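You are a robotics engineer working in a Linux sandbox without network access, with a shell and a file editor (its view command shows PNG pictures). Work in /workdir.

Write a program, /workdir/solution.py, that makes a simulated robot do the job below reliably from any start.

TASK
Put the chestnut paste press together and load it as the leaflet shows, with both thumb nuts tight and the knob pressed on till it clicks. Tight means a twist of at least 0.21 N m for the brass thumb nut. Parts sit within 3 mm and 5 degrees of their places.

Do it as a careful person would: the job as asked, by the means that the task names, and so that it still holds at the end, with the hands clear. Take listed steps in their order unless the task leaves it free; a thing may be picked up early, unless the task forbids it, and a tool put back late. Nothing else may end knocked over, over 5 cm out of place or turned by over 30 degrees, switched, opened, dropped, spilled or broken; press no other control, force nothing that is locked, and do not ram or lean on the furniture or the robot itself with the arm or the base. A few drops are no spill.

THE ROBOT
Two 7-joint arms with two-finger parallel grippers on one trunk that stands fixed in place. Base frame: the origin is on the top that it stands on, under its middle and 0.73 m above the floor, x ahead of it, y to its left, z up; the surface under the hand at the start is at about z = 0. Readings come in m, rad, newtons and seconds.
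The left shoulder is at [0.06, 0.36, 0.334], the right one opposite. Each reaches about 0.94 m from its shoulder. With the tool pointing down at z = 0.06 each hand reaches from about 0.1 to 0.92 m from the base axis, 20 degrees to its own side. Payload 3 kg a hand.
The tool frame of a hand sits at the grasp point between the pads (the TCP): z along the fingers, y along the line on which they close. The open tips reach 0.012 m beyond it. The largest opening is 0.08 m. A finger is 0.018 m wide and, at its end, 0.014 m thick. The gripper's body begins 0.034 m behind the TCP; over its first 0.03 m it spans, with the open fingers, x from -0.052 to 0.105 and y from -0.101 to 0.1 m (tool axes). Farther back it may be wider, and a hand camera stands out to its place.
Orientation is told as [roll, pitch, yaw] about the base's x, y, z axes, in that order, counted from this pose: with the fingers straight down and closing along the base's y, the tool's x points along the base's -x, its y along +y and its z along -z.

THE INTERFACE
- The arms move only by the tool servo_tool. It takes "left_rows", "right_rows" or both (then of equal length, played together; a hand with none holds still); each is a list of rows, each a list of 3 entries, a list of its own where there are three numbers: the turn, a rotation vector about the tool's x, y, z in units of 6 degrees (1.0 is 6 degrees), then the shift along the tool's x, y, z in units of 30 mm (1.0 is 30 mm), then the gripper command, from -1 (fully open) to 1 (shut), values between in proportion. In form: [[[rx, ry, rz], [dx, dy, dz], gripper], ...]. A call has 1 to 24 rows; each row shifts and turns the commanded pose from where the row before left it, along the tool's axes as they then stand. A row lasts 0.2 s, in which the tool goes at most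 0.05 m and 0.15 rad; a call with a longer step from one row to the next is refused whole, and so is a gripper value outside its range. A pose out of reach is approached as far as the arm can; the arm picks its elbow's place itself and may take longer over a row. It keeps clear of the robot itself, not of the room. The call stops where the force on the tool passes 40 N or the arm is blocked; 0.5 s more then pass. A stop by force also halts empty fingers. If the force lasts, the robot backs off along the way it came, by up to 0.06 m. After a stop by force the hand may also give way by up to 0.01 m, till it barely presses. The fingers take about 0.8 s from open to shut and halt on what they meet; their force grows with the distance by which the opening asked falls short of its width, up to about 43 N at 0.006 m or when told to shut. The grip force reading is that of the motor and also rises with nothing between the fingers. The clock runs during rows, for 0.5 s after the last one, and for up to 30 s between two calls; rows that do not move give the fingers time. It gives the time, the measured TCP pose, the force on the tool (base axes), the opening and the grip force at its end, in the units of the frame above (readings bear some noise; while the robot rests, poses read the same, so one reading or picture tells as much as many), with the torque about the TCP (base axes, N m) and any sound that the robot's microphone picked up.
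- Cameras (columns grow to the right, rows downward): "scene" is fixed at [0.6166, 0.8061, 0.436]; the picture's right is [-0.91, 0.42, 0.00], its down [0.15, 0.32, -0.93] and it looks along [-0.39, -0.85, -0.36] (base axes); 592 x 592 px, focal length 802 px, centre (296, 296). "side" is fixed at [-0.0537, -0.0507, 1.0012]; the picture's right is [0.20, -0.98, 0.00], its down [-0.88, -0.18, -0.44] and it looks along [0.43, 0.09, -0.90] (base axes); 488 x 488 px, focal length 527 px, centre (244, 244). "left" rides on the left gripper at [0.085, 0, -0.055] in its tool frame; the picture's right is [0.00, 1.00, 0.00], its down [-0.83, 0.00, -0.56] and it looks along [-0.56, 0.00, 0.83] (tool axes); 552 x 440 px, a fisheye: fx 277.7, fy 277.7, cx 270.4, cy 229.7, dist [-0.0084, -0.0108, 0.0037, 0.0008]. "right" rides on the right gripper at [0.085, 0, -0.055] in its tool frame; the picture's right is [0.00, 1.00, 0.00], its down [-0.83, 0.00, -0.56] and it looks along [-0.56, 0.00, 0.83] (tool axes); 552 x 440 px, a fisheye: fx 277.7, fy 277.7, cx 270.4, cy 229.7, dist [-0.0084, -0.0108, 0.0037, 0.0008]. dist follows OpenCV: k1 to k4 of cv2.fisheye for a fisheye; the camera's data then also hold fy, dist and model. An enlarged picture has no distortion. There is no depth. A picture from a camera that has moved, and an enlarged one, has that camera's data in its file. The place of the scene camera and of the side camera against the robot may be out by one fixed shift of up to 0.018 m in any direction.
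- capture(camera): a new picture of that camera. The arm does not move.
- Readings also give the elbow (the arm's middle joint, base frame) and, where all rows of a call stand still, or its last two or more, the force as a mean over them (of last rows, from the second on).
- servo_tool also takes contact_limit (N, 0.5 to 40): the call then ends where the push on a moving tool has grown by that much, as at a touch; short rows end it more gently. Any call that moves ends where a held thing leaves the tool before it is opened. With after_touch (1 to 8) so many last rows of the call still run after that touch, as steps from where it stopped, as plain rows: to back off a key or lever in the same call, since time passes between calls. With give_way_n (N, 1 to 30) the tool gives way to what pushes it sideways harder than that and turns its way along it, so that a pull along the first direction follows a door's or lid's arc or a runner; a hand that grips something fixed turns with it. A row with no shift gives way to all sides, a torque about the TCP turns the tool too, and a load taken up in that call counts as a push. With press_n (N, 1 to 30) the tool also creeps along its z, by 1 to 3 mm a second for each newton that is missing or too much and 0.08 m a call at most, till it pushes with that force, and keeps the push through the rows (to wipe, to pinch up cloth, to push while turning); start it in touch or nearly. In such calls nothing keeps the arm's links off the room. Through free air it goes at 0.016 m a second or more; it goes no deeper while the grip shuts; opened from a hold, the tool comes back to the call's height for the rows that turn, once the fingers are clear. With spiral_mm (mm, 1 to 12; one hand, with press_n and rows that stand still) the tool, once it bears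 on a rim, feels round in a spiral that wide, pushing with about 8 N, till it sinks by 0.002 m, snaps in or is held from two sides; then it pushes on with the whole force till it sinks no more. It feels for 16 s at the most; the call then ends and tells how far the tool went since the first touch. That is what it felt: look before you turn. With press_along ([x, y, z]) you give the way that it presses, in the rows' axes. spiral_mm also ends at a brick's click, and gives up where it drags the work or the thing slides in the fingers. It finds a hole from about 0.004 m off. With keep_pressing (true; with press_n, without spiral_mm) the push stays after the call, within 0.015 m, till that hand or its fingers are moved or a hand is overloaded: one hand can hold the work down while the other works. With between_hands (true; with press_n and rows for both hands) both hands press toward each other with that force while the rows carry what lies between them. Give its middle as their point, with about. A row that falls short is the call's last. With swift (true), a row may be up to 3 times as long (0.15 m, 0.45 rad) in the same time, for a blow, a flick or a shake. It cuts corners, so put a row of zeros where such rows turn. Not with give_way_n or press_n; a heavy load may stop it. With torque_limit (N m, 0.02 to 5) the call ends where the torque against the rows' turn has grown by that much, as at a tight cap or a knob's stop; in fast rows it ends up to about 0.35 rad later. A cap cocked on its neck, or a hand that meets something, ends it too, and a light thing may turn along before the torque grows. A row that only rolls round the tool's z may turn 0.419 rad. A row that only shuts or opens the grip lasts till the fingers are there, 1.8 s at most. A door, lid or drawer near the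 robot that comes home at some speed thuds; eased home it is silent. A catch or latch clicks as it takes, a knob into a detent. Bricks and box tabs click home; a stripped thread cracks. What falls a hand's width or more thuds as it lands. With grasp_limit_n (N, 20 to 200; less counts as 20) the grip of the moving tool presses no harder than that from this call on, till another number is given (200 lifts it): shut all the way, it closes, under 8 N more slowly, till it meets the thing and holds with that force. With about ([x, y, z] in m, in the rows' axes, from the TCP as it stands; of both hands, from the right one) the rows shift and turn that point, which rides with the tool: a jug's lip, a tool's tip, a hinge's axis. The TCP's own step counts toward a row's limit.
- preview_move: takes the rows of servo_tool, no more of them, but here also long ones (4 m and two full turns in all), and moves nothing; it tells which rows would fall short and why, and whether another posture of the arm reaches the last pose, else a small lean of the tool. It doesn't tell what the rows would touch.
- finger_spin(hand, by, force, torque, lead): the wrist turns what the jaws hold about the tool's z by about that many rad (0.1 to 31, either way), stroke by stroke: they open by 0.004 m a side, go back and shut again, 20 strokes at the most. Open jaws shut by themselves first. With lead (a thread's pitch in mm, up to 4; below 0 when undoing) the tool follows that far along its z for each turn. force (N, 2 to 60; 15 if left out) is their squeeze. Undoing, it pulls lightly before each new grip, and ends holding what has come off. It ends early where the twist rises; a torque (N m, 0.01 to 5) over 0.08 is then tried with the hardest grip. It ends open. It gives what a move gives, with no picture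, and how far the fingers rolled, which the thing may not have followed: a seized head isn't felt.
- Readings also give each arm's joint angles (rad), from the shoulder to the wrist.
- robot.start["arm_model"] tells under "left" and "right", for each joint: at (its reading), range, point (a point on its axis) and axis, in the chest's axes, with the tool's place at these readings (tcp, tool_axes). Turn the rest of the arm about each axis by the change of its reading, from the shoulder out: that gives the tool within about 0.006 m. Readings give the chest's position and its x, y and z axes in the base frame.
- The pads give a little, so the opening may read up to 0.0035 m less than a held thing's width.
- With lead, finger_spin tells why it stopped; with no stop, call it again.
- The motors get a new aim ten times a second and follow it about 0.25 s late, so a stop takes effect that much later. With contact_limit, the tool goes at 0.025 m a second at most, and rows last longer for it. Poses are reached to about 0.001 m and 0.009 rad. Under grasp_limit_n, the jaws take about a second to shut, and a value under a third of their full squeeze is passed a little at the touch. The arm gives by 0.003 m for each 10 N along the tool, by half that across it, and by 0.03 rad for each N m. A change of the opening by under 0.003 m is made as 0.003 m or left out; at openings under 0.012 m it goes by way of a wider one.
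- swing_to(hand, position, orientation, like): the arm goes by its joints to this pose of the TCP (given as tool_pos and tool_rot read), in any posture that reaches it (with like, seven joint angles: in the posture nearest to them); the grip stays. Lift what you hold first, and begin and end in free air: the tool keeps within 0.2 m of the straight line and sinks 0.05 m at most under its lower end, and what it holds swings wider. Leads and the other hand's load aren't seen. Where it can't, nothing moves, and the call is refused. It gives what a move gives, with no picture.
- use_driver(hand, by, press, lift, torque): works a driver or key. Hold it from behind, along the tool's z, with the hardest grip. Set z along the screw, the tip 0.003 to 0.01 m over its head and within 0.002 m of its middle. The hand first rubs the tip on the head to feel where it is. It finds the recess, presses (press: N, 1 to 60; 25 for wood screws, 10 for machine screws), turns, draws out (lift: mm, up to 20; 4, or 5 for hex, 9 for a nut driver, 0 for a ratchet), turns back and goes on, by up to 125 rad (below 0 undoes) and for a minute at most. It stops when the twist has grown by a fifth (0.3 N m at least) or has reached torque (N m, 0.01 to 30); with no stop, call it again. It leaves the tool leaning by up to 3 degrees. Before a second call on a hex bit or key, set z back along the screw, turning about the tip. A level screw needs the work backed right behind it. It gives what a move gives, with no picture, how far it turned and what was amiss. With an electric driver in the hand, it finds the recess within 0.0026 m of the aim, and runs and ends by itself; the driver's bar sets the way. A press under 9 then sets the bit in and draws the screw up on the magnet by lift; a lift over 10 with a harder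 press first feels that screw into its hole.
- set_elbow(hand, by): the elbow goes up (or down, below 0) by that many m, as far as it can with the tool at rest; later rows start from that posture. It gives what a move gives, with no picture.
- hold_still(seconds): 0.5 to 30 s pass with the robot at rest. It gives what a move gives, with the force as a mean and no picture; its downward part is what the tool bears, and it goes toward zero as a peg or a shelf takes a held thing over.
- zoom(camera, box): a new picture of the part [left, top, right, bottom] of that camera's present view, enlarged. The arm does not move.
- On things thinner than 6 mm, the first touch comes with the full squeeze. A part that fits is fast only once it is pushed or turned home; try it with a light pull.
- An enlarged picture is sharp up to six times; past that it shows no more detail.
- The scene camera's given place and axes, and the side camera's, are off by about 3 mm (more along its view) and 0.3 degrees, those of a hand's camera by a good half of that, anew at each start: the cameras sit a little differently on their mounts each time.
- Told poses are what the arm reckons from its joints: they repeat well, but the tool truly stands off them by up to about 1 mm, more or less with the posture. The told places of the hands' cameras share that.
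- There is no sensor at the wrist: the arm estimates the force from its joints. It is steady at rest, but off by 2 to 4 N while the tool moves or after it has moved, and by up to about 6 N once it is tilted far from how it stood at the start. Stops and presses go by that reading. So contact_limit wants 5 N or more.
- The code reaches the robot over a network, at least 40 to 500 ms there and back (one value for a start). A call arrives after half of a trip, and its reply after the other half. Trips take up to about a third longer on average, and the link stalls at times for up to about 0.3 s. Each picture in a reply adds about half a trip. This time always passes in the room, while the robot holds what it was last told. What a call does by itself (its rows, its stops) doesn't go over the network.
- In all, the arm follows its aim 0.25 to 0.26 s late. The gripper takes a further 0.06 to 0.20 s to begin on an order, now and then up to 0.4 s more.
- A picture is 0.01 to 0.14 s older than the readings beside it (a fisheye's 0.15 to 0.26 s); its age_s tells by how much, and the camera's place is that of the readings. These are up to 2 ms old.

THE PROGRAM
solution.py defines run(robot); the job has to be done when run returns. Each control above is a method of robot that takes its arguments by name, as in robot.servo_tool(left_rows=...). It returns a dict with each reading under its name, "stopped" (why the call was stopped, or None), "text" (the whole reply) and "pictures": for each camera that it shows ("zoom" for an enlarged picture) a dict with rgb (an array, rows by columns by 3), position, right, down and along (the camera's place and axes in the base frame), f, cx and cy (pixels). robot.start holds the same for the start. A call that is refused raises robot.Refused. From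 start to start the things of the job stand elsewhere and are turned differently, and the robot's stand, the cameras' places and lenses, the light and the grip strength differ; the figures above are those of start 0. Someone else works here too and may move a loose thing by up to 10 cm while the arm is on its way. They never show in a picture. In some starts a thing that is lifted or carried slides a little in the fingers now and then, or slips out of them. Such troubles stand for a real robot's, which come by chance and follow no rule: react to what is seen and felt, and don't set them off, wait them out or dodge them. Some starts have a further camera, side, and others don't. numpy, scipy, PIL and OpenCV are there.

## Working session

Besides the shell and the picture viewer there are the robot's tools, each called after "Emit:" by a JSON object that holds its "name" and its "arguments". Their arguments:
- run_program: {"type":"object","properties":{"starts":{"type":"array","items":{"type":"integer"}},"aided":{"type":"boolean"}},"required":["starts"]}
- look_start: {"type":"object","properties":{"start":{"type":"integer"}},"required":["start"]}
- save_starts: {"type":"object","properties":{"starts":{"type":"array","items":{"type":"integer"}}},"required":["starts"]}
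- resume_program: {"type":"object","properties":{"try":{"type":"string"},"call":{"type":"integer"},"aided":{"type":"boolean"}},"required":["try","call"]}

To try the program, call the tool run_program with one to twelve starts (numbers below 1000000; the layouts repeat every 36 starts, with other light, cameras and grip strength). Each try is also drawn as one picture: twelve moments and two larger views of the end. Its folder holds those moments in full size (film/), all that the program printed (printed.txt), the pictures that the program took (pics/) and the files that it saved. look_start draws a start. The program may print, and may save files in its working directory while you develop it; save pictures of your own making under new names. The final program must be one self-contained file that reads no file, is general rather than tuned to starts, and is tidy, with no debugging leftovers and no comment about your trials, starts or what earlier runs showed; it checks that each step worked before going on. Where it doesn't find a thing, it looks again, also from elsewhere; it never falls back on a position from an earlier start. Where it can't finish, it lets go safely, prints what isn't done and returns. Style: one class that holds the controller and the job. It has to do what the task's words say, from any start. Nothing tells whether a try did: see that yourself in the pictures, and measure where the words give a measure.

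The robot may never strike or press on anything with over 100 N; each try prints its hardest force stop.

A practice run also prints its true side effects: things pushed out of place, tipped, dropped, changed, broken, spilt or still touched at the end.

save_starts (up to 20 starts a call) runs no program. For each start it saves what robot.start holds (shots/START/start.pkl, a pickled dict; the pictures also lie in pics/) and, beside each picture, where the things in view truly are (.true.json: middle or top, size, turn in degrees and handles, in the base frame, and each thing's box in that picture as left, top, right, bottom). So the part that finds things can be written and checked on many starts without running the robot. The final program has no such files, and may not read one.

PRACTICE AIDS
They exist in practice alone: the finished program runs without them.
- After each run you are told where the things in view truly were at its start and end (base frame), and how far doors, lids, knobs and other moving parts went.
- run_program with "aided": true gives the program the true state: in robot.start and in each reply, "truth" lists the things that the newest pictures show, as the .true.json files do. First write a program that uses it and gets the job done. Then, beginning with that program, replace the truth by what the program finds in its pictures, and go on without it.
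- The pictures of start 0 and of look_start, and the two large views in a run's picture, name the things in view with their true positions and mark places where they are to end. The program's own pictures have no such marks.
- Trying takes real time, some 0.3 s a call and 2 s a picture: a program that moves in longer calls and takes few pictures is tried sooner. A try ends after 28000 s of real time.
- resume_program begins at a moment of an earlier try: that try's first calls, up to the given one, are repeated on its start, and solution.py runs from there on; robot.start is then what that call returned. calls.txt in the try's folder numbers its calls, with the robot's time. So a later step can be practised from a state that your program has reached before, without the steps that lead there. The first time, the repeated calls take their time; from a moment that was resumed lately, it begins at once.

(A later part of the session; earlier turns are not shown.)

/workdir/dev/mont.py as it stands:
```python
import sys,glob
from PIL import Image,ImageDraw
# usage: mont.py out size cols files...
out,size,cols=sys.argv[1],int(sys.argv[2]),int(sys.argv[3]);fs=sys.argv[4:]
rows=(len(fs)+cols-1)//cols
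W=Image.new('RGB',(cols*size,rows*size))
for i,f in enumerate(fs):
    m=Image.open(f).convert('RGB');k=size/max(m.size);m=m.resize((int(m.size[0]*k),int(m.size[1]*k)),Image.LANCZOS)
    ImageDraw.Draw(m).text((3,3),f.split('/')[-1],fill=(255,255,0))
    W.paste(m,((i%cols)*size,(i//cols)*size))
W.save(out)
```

Emit:
{"name": "run_program", "arguments": {"starts": [0,1,2,3,4,5,6,7,8,9,10,11], "aided": true}}

```text
start 0: the program ran to its end; ended at 48 s after 31 calls; force stops 0; side effects: none; picture: runs/008_start0/film.png
truly, at the start (base frame, m): press base middle [0.181, 0.006, 0.089], turned 140.0 degrees; catch cup middle [0.152, -0.158, 0.01], turned -56.0 degrees; barrel shelf middle [0.269, 0.281, 0.019], turned -13.0 degrees; perforated die middle [0.302, 0.167, 0.015], turned 177.0 degrees; red seal ring middle [0.314, -0.142, 0.004], turned -94.0 degrees; clear barrel middle [0.398, 0.026, 0.025], turned 164.0 degrees; chestnut paste roll middle [0.417, 0.106, 0.018], turned 11.0 degrees; piston middle [0.206, -0.3, 0.043], turned 98.0 degrees; long sleeve middle [0.446, 0.323, 0.053], turned -121.0 degrees; long sleeve middle [0.418, 0.275, 0.053], turned -121.0 degrees; top bar middle [0.289, 0.365, 0.02], turned -13.0 degrees; guide bush middle [0.433, -0.175, 0.009], turned 98.0 degrees; brass thumb nut middle [0.38, -0.273, 0.007], turned 87.0 degrees; brass thumb nut middle [0.425, -0.343, 0.007], turned -160.0 degrees; round knob middle [0.461, -0.23, 0.013], turned -99.0 degrees; press leaflet middle [0.595, 0.109, 0.133], turned -88.0 degrees
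truly, at the end (base frame, m): press base middle [0.181, 0.006, 0.089], turned 140.0 degrees; catch cup middle [0.152, -0.158, 0.01], turned -56.0 degrees; barrel shelf middle [0.269, 0.281, 0.019], turned -13.0 degrees; perforated die middle [0.302, 0.167, 0.015], turned 177.0 degrees; red seal ring middle [0.314, -0.142, 0.004], turned -94.0 degrees; clear barrel middle [0.398, 0.026, 0.025], turned 164.0 degrees; chestnut paste roll middle [0.417, 0.106, 0.018], turned 11.0 degrees; piston middle [0.206, -0.3, 0.043], turned 98.0 degrees; long sleeve middle [0.446, 0.323, 0.053], turned -121.0 degrees; long sleeve middle [0.418, 0.275, 0.053], turned -121.0 degrees; top bar middle [0.289, 0.365, 0.02], turned -13.0 degrees; guide bush middle [0.433, -0.175, 0.009], turned 98.0 degrees; brass thumb nut middle [0.38, -0.273, 0.007], turned 87.0 degrees; brass thumb nut middle [0.425, -0.343, 0.007], turned -160.0 degrees; round knob middle [0.461, -0.23, 0.013], turned -99.0 degrees; docker frame middle [0.306, -0.736, 0.072], turned -90.0 degrees

start 1: the program ran to its end; ended at 37 s after 31 calls; force stops 0; side effects: none; picture: runs/008_start1/film.png
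truly, at the start (base frame, m): press base middle [0.165, 0.045, 0.089], turned 1.0 degrees; catch cup middle [0.262, -0.338, 0.01], turned -131.0 degrees; barrel shelf middle [0.253, 0.195, 0.019], turned 33.0 degrees; perforated die middle [0.059, -0.124, 0.015], turned -2.0 degrees; red seal ring middle [0.582, -0.226, 0.004], turned 171.0 degrees; clear barrel middle [0.403, 0.058, 0.025], turned -77.0 degrees; chestnut paste roll middle [0.178, -0.186, 0.018], turned 105.0 degrees; piston middle [0.532, -0.144, 0.043], turned 49.0 degrees; long sleeve middle [0.408, 0.365, 0.053], turned -109.0 degrees; long sleeve middle [0.39, 0.312, 0.053], turned -109.0 degrees; top bar middle [0.207, 0.268, 0.02], turned 33.0 degrees; guide bush middle [0.272, -0.113, 0.009], turned 11.0 degrees; brass thumb nut middle [0.369, -0.249, 0.007], turned 13.0 degrees; brass thumb nut middle [0.356, -0.172, 0.007], turned -77.0 degrees; round knob middle [0.325, 0.065, 0.013], turned 173.0 degrees; press leaflet middle [0.576, 0.14, 0.133], turned -90.0 degrees
truly, at the end (base frame, m): press base middle [0.165, 0.045, 0.089], turned 1.0 degrees; catch cup middle [0.262, -0.338, 0.01], turned -131.0 degrees; barrel shelf middle [0.253, 0.195, 0.019], turned 33.0 degrees; perforated die middle [0.059, -0.124, 0.015], turned -2.0 degrees; red seal ring middle [0.582, -0.226, 0.004], turned 171.0 degrees; clear barrel middle [0.403, 0.058, 0.025], turned -77.0 degrees; chestnut paste roll middle [0.178, -0.186, 0.018], turned 105.0 degrees; piston middle [0.532, -0.144, 0.043], turned 49.0 degrees; long sleeve middle [0.408, 0.365, 0.053], turned -109.0 degrees; long sleeve middle [0.39, 0.312, 0.053], turned -109.0 degrees; top bar middle [0.207, 0.268, 0.02], turned 33.0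 degrees; guide bush middle [0.272, -0.113, 0.009], turned 11.0 degrees; brass thumb nut middle [0.369, -0.249, 0.007], turned 13.0 degrees; brass thumb nut middle [0.356, -0.172, 0.007], turned -77.0 degrees; round knob middle [0.325, 0.065, 0.013], turned 173.0 degrees; docker frame middle [0.306, -0.736, 0.072], turned -90.0 degrees

start 2: the program ran to its end; ended at 52 s after 31 calls; force stops 0; side effects: none; picture: runs/008_start2/film.png
truly, at the start (base frame, m): press base middle [0.334, 0.104, 0.089], turned 24.0 degrees; catch cup middle [0.125, 0.074, 0.01], turned 121.0 degrees; barrel shelf middle [0.273, 0.251, 0.019], turned 0.0 degrees; perforated die middle [0.204, -0.035, 0.015], turned 1.0 degrees; red seal ring middle [0.078, -0.192, 0.004], turned -175.0 degrees; clear barrel middle [0.316, -0.103, 0.025], turned 19.0 degrees; chestnut paste roll middle [0.464, -0.138, 0.021], turned -153.0 degrees; piston middle [0.438, -0.277, 0.043], turned -98.0 degrees; long sleeve middle [0.416, 0.291, 0.053], turned -68.0 degrees; long sleeve middle [0.437, 0.239, 0.053], turned -68.0 degrees; top bar middle [0.273, 0.337, 0.02], turned 0.0 degrees; guide bush middle [0.228, -0.129, 0.009], turned 155.0 degrees; brass thumb nut middle [0.576, -0.246, 0.007], turned 100.0 degrees; brass thumb nut middle [0.402, -0.06, 0.007], turned 175.0 degrees; round knob middle [0.321, -0.314, 0.013], turned 62.0 degrees; press leaflet middle [0.597, 0.126, 0.133], turned -89.0 degrees
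truly, at the end (base frame, m): press base middle [0.334, 0.104, 0.089], turned 24.0 degrees; catch cup middle [0.125, 0.074, 0.01], turned 121.0 degrees; barrel shelf middle [0.273, 0.251, 0.019], turned 0.0 degrees; perforated die middle [0.204, -0.035, 0.015], turned 1.0 degrees; red seal ring middle [0.078, -0.192, 0.004], turned -175.0 degrees; clear barrel middle [0.316, -0.103, 0.025], turned 19.0 degrees; chestnut paste roll middle [0.464, -0.138, 0.021], turned -153.0 degrees; piston middle [0.438, -0.277, 0.043], turned -98.0 degrees; long sleeve middle [0.416, 0.291, 0.053], turned -68.0 degrees; long sleeve middle [0.437, 0.239, 0.053], turned -68.0 degrees; top bar middle [0.273, 0.337, 0.02], turned 0.0 degrees; guide bush middle [0.228, -0.129, 0.009], turned 155.0 degrees; brass thumb nut middle [0.576, -0.246, 0.007], turned 100.0 degrees; brass thumb nut middle [0.402, -0.06, 0.007], turned 175.0 degrees; round knob middle [0.321, -0.314, 0.013], turned 62.0 degrees; docker frame middle [0.306, -0.736, 0.072], turned -90.0 degrees

start 3: the program ran to its end; ended at 40 s after 31 calls; force stops 0; side effects: none; picture: runs/008_start3/film.png
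truly, at the start (base frame, m): press base middle [0.307, 0.286, 0.089], turned -90.0 degrees; catch cup middle [0.44, 0.239, 0.01], turned 69.0 degrees; barrel shelf middle [0.234, 0.473, 0.019], turned 24.0 degrees; perforated die middle [0.211, -0.037, 0.015], turned 131.0 degrees; red seal ring middle [0.168, 0.179, 0.004], turned 25.0 degrees; clear barrel middle [0.164, 0.068, 0.025], turned -136.0 degrees; chestnut paste roll middle [0.173, 0.258, 0.018], turned 111.0 degrees; piston middle [0.513, -0.081, 0.043], turned -125.0 degrees; long sleeve middle [0.364, 0.498, 0.053], turned -76.0 degrees; long sleeve middle [0.377, 0.444, 0.053], turned -76.0 degrees; top bar middle [0.199, 0.552, 0.02], turned 24.0 degrees; guide bush middle [0.175, -0.141, 0.009], turned -163.0 degrees; brass thumb nut middle [0.41, 0.027, 0.007], turned -92.0 degrees; brass thumb nut middle [0.351, 0.122, 0.007], turned 90.0 degrees; round knob middle [0.246, 0.108, 0.013], turned 63.0 degrees; paste board middle [0.406, 0.115, 0.002], turned -90.0 degrees
truly, at the end (base frame, m): press base middle [0.307, 0.286, 0.089], turned -90.0 degrees; catch cup middle [0.44, 0.239, 0.01], turned 69.0 degrees; barrel shelf middle [0.234, 0.473, 0.019], turned 24.0 degrees; perforated die middle [0.211, -0.037, 0.015], turned 131.0 degrees; red seal ring middle [0.168, 0.179, 0.004], turned 25.0 degrees; clear barrel middle [0.164, 0.068, 0.025], turned -136.0 degrees; chestnut paste roll middle [0.173, 0.258, 0.018], turned 111.0 degrees; piston middle [0.513, -0.081, 0.043], turned -125.0 degrees; long sleeve middle [0.364, 0.498, 0.053], turned -76.0 degrees; long sleeve middle [0.377, 0.444, 0.053], turned -76.0 degrees; top bar middle [0.199, 0.552, 0.02], turned 24.0 degrees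; guide bush middle [0.175, -0.141, 0.009], turned -163.0 degrees; brass thumb nut middle [0.41, 0.027, 0.007], turned -92.0 degrees; brass thumb nut middle [0.351, 0.122, 0.007], turned 90.0 degrees; round knob middle [0.246, 0.108, 0.013], turned 63.0 degrees; docker frame middle [0.306, -0.536, 0.072], turned -90.0 degrees

start 4: the program ran to its end; ended at 41 s after 31 calls; force stops 0; side effects: none; picture: runs/008_start4/film.png
truly, at the start (base frame, m): press base middle [0.35, -0.002, 0.089], turned 124.0 degrees; catch cup middle [0.167, -0.013, 0.01], turned -8.0 degrees; barrel shelf middle [0.236, 0.189, 0.019], turned 8.0 degrees; perforated die middle [0.3, -0.443, 0.015], turned -78.0 degrees; red seal ring middle [0.326, -0.275, 0.004], turned -160.0 degrees; clear barrel middle [0.266, -0.176, 0.025], turned 16.0 degrees; chestnut paste roll middle [0.251, -0.336, 0.018], turned 110.0 degrees; piston middle [0.186, -0.27, 0.043], turned 106.0 degrees; long sleeve middle [0.382, 0.236, 0.053], turned -113.0 degrees; long sleeve middle [0.36, 0.185, 0.053], turned -113.0 degrees; top bar middle [0.224, 0.274, 0.02], turned 8.0 degrees; guide bush middle [0.523, -0.443, 0.009], turned -168.0 degrees; brass thumb nut middle [0.539, -0.273, 0.007], turned -114.0 degrees; brass thumb nut middle [0.02, -0.228, 0.007], turned 10.0 degrees; round knob middle [0.433, -0.258, 0.013], turned 42.0 degrees; press leaflet middle [0.59, 0.007, 0.133], turned -88.0 degrees
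truly, at the end (base frame, m): press base middle [0.35, -0.002, 0.089], turned 124.0 degrees; catch cup middle [0.167, -0.013, 0.01], turned -8.0 degrees; barrel shelf middle [0.236, 0.189, 0.019], turned 8.0 degrees; perforated die middle [0.3, -0.443, 0.015], turned -78.0 degrees; red seal ring middle [0.326, -0.275, 0.004], turned -160.0 degrees; clear barrel middle [0.266, -0.176, 0.025], turned 16.0 degrees; chestnut paste roll middle [0.251, -0.336, 0.018], turned 110.0 degrees; piston middle [0.186, -0.27, 0.043], turned 106.0 degrees; long sleeve middle [0.382, 0.236, 0.053], turned -113.0 degrees; long sleeve middle [0.36, 0.185, 0.053], turned -113.0 degrees; top bar middle [0.224, 0.274, 0.02], turned 8.0 degrees; guide bush middle [0.523, -0.443, 0.009], turned -168.0 degrees; brass thumb nut middle [0.539, -0.273, 0.007], turned -114.0 degrees; brass thumb nut middle [0.02, -0.228, 0.007], turned 10.0 degrees; round knob middle [0.433, -0.258, 0.013], turned 42.0 degrees; docker frame middle [0.306, -0.836, 0.072], turned -90.0 degrees

start 5: the program ran to its end; ended at 41 s after 31 calls; force stops 0; side effects: none; picture: runs/008_start5/film.png
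truly, at the start (base frame, m): press base middle [0.309, -0.114, 0.089], turned -88.0 degrees; catch cup middle [0.262, -0.416, 0.01], turned 125.0 degrees; barrel shelf middle [0.242, 0.073, 0.019], turned 22.0 degrees; perforated die middle [0.427, -0.197, 0.015], turned 178.0 degrees; red seal ring middle [0.309, -0.31, 0.004], turned 128.0 degrees; clear barrel middle [0.507, -0.382, 0.025], turned -1.0 degrees; chestnut paste roll middle [0.192, -0.059, 0.018], turned -72.0 degrees; piston middle [0.16, -0.525, 0.043], turned -111.0 degrees; long sleeve middle [0.366, 0.194, 0.053], turned -86.0 degrees; long sleeve middle [0.37, 0.138, 0.053], turned -86.0 degrees; top bar middle [0.209, 0.153, 0.02], turned 22.0 degrees; guide bush middle [0.171, -0.196, 0.009], turned 67.0 degrees; brass thumb nut middle [0.08, -0.114, 0.007], turned 100.0 degrees; brass thumb nut middle [0.24, -0.253, 0.007], turned 78.0 degrees; round knob middle [0.375, -0.437, 0.013], turned 64.0 degrees; press leaflet middle [0.582, -0.076, 0.133], turned -87.0 degrees
truly, at the end (base frame, m): press base middle [0.309, -0.114, 0.089], turned -88.0 degrees; catch cup middle [0.262, -0.416, 0.01], turned 125.0 degrees; barrel shelf middle [0.242, 0.073, 0.019], turned 22.0 degrees; perforated die middle [0.427, -0.197, 0.015], turned 178.0 degrees; red seal ring middle [0.309, -0.31, 0.004], turned 128.0 degrees; clear barrel middle [0.507, -0.382, 0.025], turned -1.0 degrees; chestnut paste roll middle [0.192, -0.059, 0.018], turned -72.0 degrees; piston middle [0.16, -0.525, 0.043], turned -111.0 degrees; long sleeve middle [0.366, 0.194, 0.053], turned -86.0 degrees; long sleeve middle [0.37, 0.138, 0.053], turned -86.0 degrees; top bar middle [0.209, 0.153, 0.02], turned 22.0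 degrees; guide bush middle [0.171, -0.196, 0.009], turned 67.0 degrees; brass thumb nut middle [0.08, -0.114, 0.007], turned 100.0 degrees; brass thumb nut middle [0.24, -0.253, 0.007], turned 78.0 degrees; round knob middle [0.375, -0.437, 0.013], turned 64.0 degrees; spiked wheel middle [0.236, -0.73, 0.008], turned -90.0 degrees

start 6: the program ran to its end; ended at 39 s after 31 calls; force stops 0; side effects: none; picture: runs/008_start6/film.png
truly, at the start (base frame, m): press base middle [0.285, 0.318, 0.089], turned 3.0 degrees; catch cup middle [0.105, 0.203, 0.01], turned 176.0 degrees; barrel shelf middle [0.208, 0.483, 0.019], turned -7.0 degrees; perforated die middle [0.183, -0.119, 0.015], turned -113.0 degrees; red seal ring middle [0.085, 0.105, 0.004], turned 32.0 degrees; clear barrel middle [0.317, -0.006, 0.025], turned -177.0 degrees; chestnut paste roll middle [0.293, 0.116, 0.018], turned 12.0 degrees; piston middle [0.293, -0.153, 0.043], turned 67.0 degrees; long sleeve middle [0.382, 0.479, 0.053], turned -75.0 degrees; long sleeve middle [0.396, 0.425, 0.053], turned -75.0 degrees; top bar middle [0.218, 0.568, 0.02], turned -7.0 degrees; guide bush middle [0.538, 0.007, 0.009], turned 117.0 degrees; brass thumb nut middle [0.346, -0.079, 0.007], turned 69.0 degrees; brass thumb nut middle [0.54, 0.065, 0.007], turned -131.0 degrees; round knob middle [0.323, 0.188, 0.013], turned -10.0 degrees; press leaflet middle [0.571, 0.37, 0.133], turned -90.0 degrees
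truly, at the end (base frame, m): press base middle [0.285, 0.318, 0.089], turned 3.0 degrees; catch cup middle [0.105, 0.203, 0.01], turned 176.0 degrees; barrel shelf middle [0.208, 0.483, 0.019], turned -7.0 degrees; perforated die middle [0.183, -0.119, 0.015], turned -113.0 degrees; red seal ring middle [0.085, 0.105, 0.004], turned 32.0 degrees; clear barrel middle [0.317, -0.006, 0.025], turned -177.0 degrees; chestnut paste roll middle [0.293, 0.116, 0.018], turned 12.0 degrees; piston middle [0.293, -0.153, 0.043], turned 67.0 degrees; long sleeve middle [0.382, 0.479, 0.053], turned -75.0 degrees; long sleeve middle [0.396, 0.425, 0.053], turned -75.0 degrees; top bar middle [0.218, 0.568, 0.02], turned -7.0 degrees; guide bush middle [0.538, 0.007, 0.009], turned 117.0 degrees; brass thumb nut middle [0.346, -0.079, 0.007], turned 69.0 degrees; brass thumb nut middle [0.54, 0.065, 0.007], turned -131.0 degrees; round knob middle [0.323, 0.188, 0.013], turned -10.0 degrees; docker frame middle [0.306, -0.536, 0.072], turned -90.0 degrees

start 7: the program ran to its end; ended at 52 s after 31 calls; force stops 0; side effects: none; picture: runs/008_start7/film.png
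truly, at the start (base frame, m): press base middle [0.294, 0.07, 0.089], turned 107.0 degrees; catch cup middle [0.203, -0.177, 0.01], turned 141.0 degrees; barrel shelf middle [0.25, 0.269, 0.019], turned -20.0 degrees; perforated die middle [0.073, -0.164, 0.015], turned 167.0 degrees; red seal ring middle [0.427, 0.101, 0.004], turned -106.0 degrees; clear barrel middle [0.459, -0.346, 0.025], turned -128.0 degrees; chestnut paste roll middle [0.336, -0.146, 0.018], turned -164.0 degrees; piston middle [0.152, -0.007, 0.043], turned 55.0 degrees; long sleeve middle [0.414, 0.366, 0.053], turned -87.0 degrees; long sleeve middle [0.417, 0.31, 0.053], turned -87.0 degrees; top bar middle [0.279, 0.35, 0.02], turned -20.0 degrees; guide bush middle [0.302, -0.23, 0.009], turned 113.0 degrees; brass thumb nut middle [0.208, -0.091, 0.007], turned -177.0 degrees; brass thumb nut middle [0.477, -0.203, 0.007], turned 174.0 degrees; round knob middle [0.379, -0.355, 0.013], turned 106.0 degrees; press leaflet middle [0.578, 0.104, 0.133], turned -92.0 degrees
truly, at the end (base frame, m): press base middle [0.294, 0.07, 0.089], turned 107.0 degrees; catch cup middle [0.203, -0.177, 0.01], turned 141.0 degrees; barrel shelf middle [0.25, 0.269, 0.019], turned -20.0 degrees; perforated die middle [0.073, -0.164, 0.015], turned 167.0 degrees; red seal ring middle [0.427, 0.101, 0.004], turned -106.0 degrees; clear barrel middle [0.459, -0.346, 0.025], turned -128.0 degrees; chestnut paste roll middle [0.336, -0.146, 0.018], turned -164.0 degrees; piston middle [0.152, -0.007, 0.043], turned 55.0 degrees; long sleeve middle [0.414, 0.366, 0.053], turned -87.0 degrees; long sleeve middle [0.417, 0.31, 0.053], turned -87.0 degrees; top bar middle [0.279, 0.35, 0.02], turned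 -20.0 degrees; guide bush middle [0.302, -0.23, 0.009], turned 113.0 degrees; brass thumb nut middle [0.208, -0.091, 0.007], turned -177.0 degrees; brass thumb nut middle [0.477, -0.203, 0.007], turned 174.0 degrees; round knob middle [0.379, -0.355, 0.013], turned 106.0 degrees; docker frame middle [0.306, -0.736, 0.072], turned -90.0 degrees

start 8: the program ran to its end; ended at 39 s after 31 calls; force stops 0; side effects: none; picture: runs/008_start8/film.png
truly, at the start (base frame, m): press base middle [0.281, 0.182, 0.089], turned 15.0 degrees; catch cup middle [0.035, 0.143, 0.01], turned -44.0 degrees; barrel shelf middle [0.292, 0.352, 0.019], turned 26.0 degrees; perforated die middle [0.238, -0.14, 0.015], turned -136.0 degrees; red seal ring middle [0.31, -0.022, 0.004], turned 159.0 degrees; clear barrel middle [0.103, -0.19, 0.025], turned -86.0 degrees; chestnut paste roll middle [0.406, -0.138, 0.018], turned 142.0 degrees; piston middle [0.366, -0.212, 0.043], turned 20.0 degrees; long sleeve middle [0.417, 0.41, 0.053], turned -93.0 degrees; long sleeve middle [0.414, 0.354, 0.053], turned -93.0 degrees; top bar middle [0.254, 0.43, 0.02], turned 26.0 degrees; guide bush middle [0.339, -0.128, 0.009], turned -116.0 degrees; brass thumb nut middle [0.473, -0.041, 0.007], turned 1.0 degrees; brass thumb nut middle [0.591, -0.07, 0.007], turned -21.0 degrees; round knob middle [0.208, 0.058, 0.013], turned -2.0 degrees; press leaflet middle [0.577, 0.205, 0.133], turned -90.0 degrees
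truly, at the end (base frame, m): press base middle [0.281, 0.182, 0.089], turned 15.0 degrees; catch cup middle [0.035, 0.143, 0.01], turned -44.0 degrees; barrel shelf middle [0.292, 0.352, 0.019], turned 26.0 degrees; perforated die middle [0.238, -0.14, 0.015], turned -136.0 degrees; red seal ring middle [0.31, -0.022, 0.004], turned 159.0 degrees; clear barrel middle [0.103, -0.19, 0.025], turned -86.0 degrees; chestnut paste roll middle [0.406, -0.138, 0.018], turned 142.0 degrees; piston middle [0.366, -0.212, 0.043], turned 20.0 degrees; long sleeve middle [0.417, 0.41, 0.053], turned -93.0 degrees; long sleeve middle [0.414, 0.354, 0.053], turned -93.0 degrees; top bar middle [0.254, 0.43, 0.02], turned 26.0 degrees; guide bush middle [0.339, -0.128, 0.009], turned -116.0 degrees; brass thumb nut middle [0.473, -0.041, 0.007], turned 1.0 degrees; brass thumb nut middle [0.591, -0.07, 0.007], turned -21.0 degrees; round knob middle [0.208, 0.058, 0.013], turned -2.0 degrees; docker frame middle [0.306, -0.636, 0.072], turned -90.0 degrees

start 9: the program ran to its end; ended at 36 s after 31 calls; force stops 0; side effects: none; picture: runs/008_start9/film.png
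truly, at the start (base frame, m): press base middle [0.314, 0.192, 0.089], turned 51.0 degrees; catch cup middle [0.324, -0.061, 0.01], turned 150.0 degrees; barrel shelf middle [0.301, 0.375, 0.019], turned -7.0 degrees; perforated die middle [0.587, -0.079, 0.015], turned -45.0 degrees; red seal ring middle [0.069, -0.088, 0.004], turned 93.0 degrees; clear barrel middle [0.155, 0.078, 0.025], turned 131.0 degrees; chestnut paste roll middle [0.249, 0.032, 0.018], turned 3.0 degrees; piston middle [0.403, -0.137, 0.043], turned 31.0 degrees; long sleeve middle [0.431, 0.468, 0.053], turned -79.0 degrees; long sleeve middle [0.442, 0.413, 0.053], turned -79.0 degrees; top bar middle [0.312, 0.46, 0.02], turned -7.0 degrees; guide bush middle [0.154, -0.196, 0.009], turned -110.0 degrees; brass thumb nut middle [0.322, -0.268, 0.007], turned 132.0 degrees; brass thumb nut middle [0.204, -0.135, 0.007], turned 156.0 degrees; round knob middle [0.323, -0.144, 0.013], turned -166.0 degrees; press leaflet middle [0.597, 0.221, 0.133], turned -90.0 degrees
truly, at the end (base frame, m): press base middle [0.314, 0.192, 0.089], turned 51.0 degrees; catch cup middle [0.324, -0.061, 0.01], turned 150.0 degrees; barrel shelf middle [0.301, 0.375, 0.019], turned -7.0 degrees; perforated die middle [0.587, -0.079, 0.015], turned -45.0 degrees; red seal ring middle [0.069, -0.088, 0.004], turned 93.0 degrees; clear barrel middle [0.155, 0.078, 0.025], turned 131.0 degrees; chestnut paste roll middle [0.249, 0.032, 0.018], turned 3.0 degrees; piston middle [0.403, -0.137, 0.043], turned 31.0 degrees; long sleeve middle [0.431, 0.468, 0.053], turned -79.0 degrees; long sleeve middle [0.442, 0.413, 0.053], turned -79.0 degrees; top bar middle [0.312, 0.46, 0.02], turned -7.0 degrees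; guide bush middle [0.154, -0.196, 0.009], turned -110.0 degrees; brass thumb nut middle [0.322, -0.268, 0.007], turned 132.0 degrees; brass thumb nut middle [0.204, -0.135, 0.007], turned 156.0 degrees; round knob middle [0.323, -0.144, 0.013], turned -166.0 degrees; docker frame middle [0.306, -0.636, 0.072], turned -90.0 degrees

start 10: the program ran to its end; ended at 40 s after 31 calls; force stops 0; side effects: none; picture: runs/008_start10/film.png
truly, at the start (base frame, m): press base middle [0.298, 0.2, 0.089], turned -81.0 degrees; catch cup middle [0.414, -0.233, 0.01], turned -99.0 degrees; barrel shelf middle [0.263, 0.389, 0.019], turned -13.0 degrees; perforated die middle [0.171, 0.108, 0.015], turned -124.0 degrees; red seal ring middle [0.26, 0.023, 0.004], turned 96.0 degrees; clear barrel middle [0.154, -0.01, 0.025], turned 28.0 degrees; chestnut paste roll middle [0.489, -0.17, 0.018], turned 172.0 degrees; piston middle [0.41, -0.084, 0.043], turned -118.0 degrees; long sleeve middle [0.416, 0.459, 0.053], turned -75.0 degrees; long sleeve middle [0.43, 0.405, 0.053], turned -75.0 degrees; top bar middle [0.282, 0.473, 0.02], turned -13.0 degrees; guide bush middle [0.08, -0.047, 0.009], turned 150.0 degrees; brass thumb nut middle [0.142, -0.191, 0.007], turned 104.0 degrees; brass thumb nut middle [0.264, -0.143, 0.007], turned 37.0 degrees; round knob middle [0.594, -0.059, 0.013], turned -48.0 degrees; press leaflet middle [0.58, 0.223, 0.133], turned -87.0 degrees
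truly, at the end (base frame, m): press base middle [0.298, 0.2, 0.089], turned -81.0 degrees; catch cup middle [0.414, -0.233, 0.01], turned -99.0 degrees; barrel shelf middle [0.263, 0.389, 0.019], turned -13.0 degrees; perforated die middle [0.171, 0.108, 0.015], turned -124.0 degrees; red seal ring middle [0.26, 0.023, 0.004], turned 96.0 degrees; clear barrel middle [0.154, -0.01, 0.025], turned 28.0 degrees; chestnut paste roll middle [0.489, -0.17, 0.018], turned 172.0 degrees; piston middle [0.41, -0.084, 0.043], turned -118.0 degrees; long sleeve middle [0.416, 0.459, 0.053], turned -75.0 degrees; long sleeve middle [0.43, 0.405, 0.053], turned -75.0 degrees; top bar middle [0.282, 0.473, 0.02], turned -13.0 degrees; guide bush middle [0.08, -0.047, 0.009], turned 150.0 degrees; brass thumb nut middle [0.142, -0.191, 0.007], turned 104.0 degrees; brass thumb nut middle [0.264, -0.143, 0.007], turned 37.0 degrees; round knob middle [0.594, -0.059, 0.013], turned -48.0 degrees; docker frame middle [0.306, -0.636, 0.072], turned -90.0 degrees

start 11: the program ran to its end; ended at 37 s after 31 calls; force stops 0; side effects: none; picture: runs/008_start11/film.png
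truly, at the start (base frame, m): press base middle [0.27, 0.413, 0.089], turned 168.0 degrees; catch cup middle [0.194, 0.08, 0.01], turned 178.0 degrees; barrel shelf middle [0.211, 0.548, 0.019], turned -1.0 degrees; perforated die middle [0.274, 0.253, 0.015], turned -69.0 degrees; red seal ring middle [0.389, -0.002, 0.004], turned 34.0 degrees; clear barrel middle [0.035, 0.129, 0.025], turned -57.0 degrees; chestnut paste roll middle [0.274, 0.181, 0.018], turned -1.0 degrees; piston middle [0.278, 0.116, 0.043], turned -102.0 degrees; long sleeve middle [0.42, 0.583, 0.053], turned -85.0 degrees; long sleeve middle [0.425, 0.527, 0.053], turned -85.0 degrees; top bar middle [0.214, 0.634, 0.02], turned -1.0 degrees; guide bush middle [0.098, 0.24, 0.009], turned -174.0 degrees; brass thumb nut middle [0.204, 0.163, 0.007], turned -140.0 degrees; brass thumb nut middle [0.523, 0.016, 0.007], turned -162.0 degrees; round knob middle [0.296, -0.014, 0.013], turned -78.0 degrees; peg block middle [0.422, 0.555, 0.015], turned -85.0 degrees
truly, at the end (base frame, m): press base middle [0.27, 0.413, 0.089], turned 168.0 degrees; catch cup middle [0.194, 0.08, 0.01], turned 178.0 degrees; barrel shelf middle [0.211, 0.548, 0.019], turned -1.0 degrees; perforated die middle [0.274, 0.253, 0.015], turned -69.0 degrees; red seal ring middle [0.389, -0.002, 0.004], turned 34.0 degrees; clear barrel middle [0.035, 0.129, 0.025], turned -57.0 degrees; chestnut paste roll middle [0.274, 0.181, 0.018], turned -1.0 degrees; piston middle [0.278, 0.116, 0.043], turned -102.0 degrees; long sleeve middle [0.42, 0.583, 0.053], turned -85.0 degrees; long sleeve middle [0.425, 0.527, 0.053], turned -85.0 degrees; top bar middle [0.214, 0.634, 0.02], turned -1.0 degrees; guide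 bush middle [0.098, 0.24, 0.009], turned -174.0 degrees; brass thumb nut middle [0.204, 0.163, 0.007], turned -140.0 degrees; brass thumb nut middle [0.523, 0.016, 0.007], turned -162.0 degrees; round knob middle [0.296, -0.014, 0.013], turned -78.0 degrees; short rest middle [0.291, -0.67, 0.008], turned -90.0 degrees
```

```bash
cd /workdir; d=$(ls -d runs/*start6 | tail -1); python3 dev/mont.py pics/a.png 400 4 $(ls $d/pics/*.png | tail -n +5)
```

```text
(no output)
```

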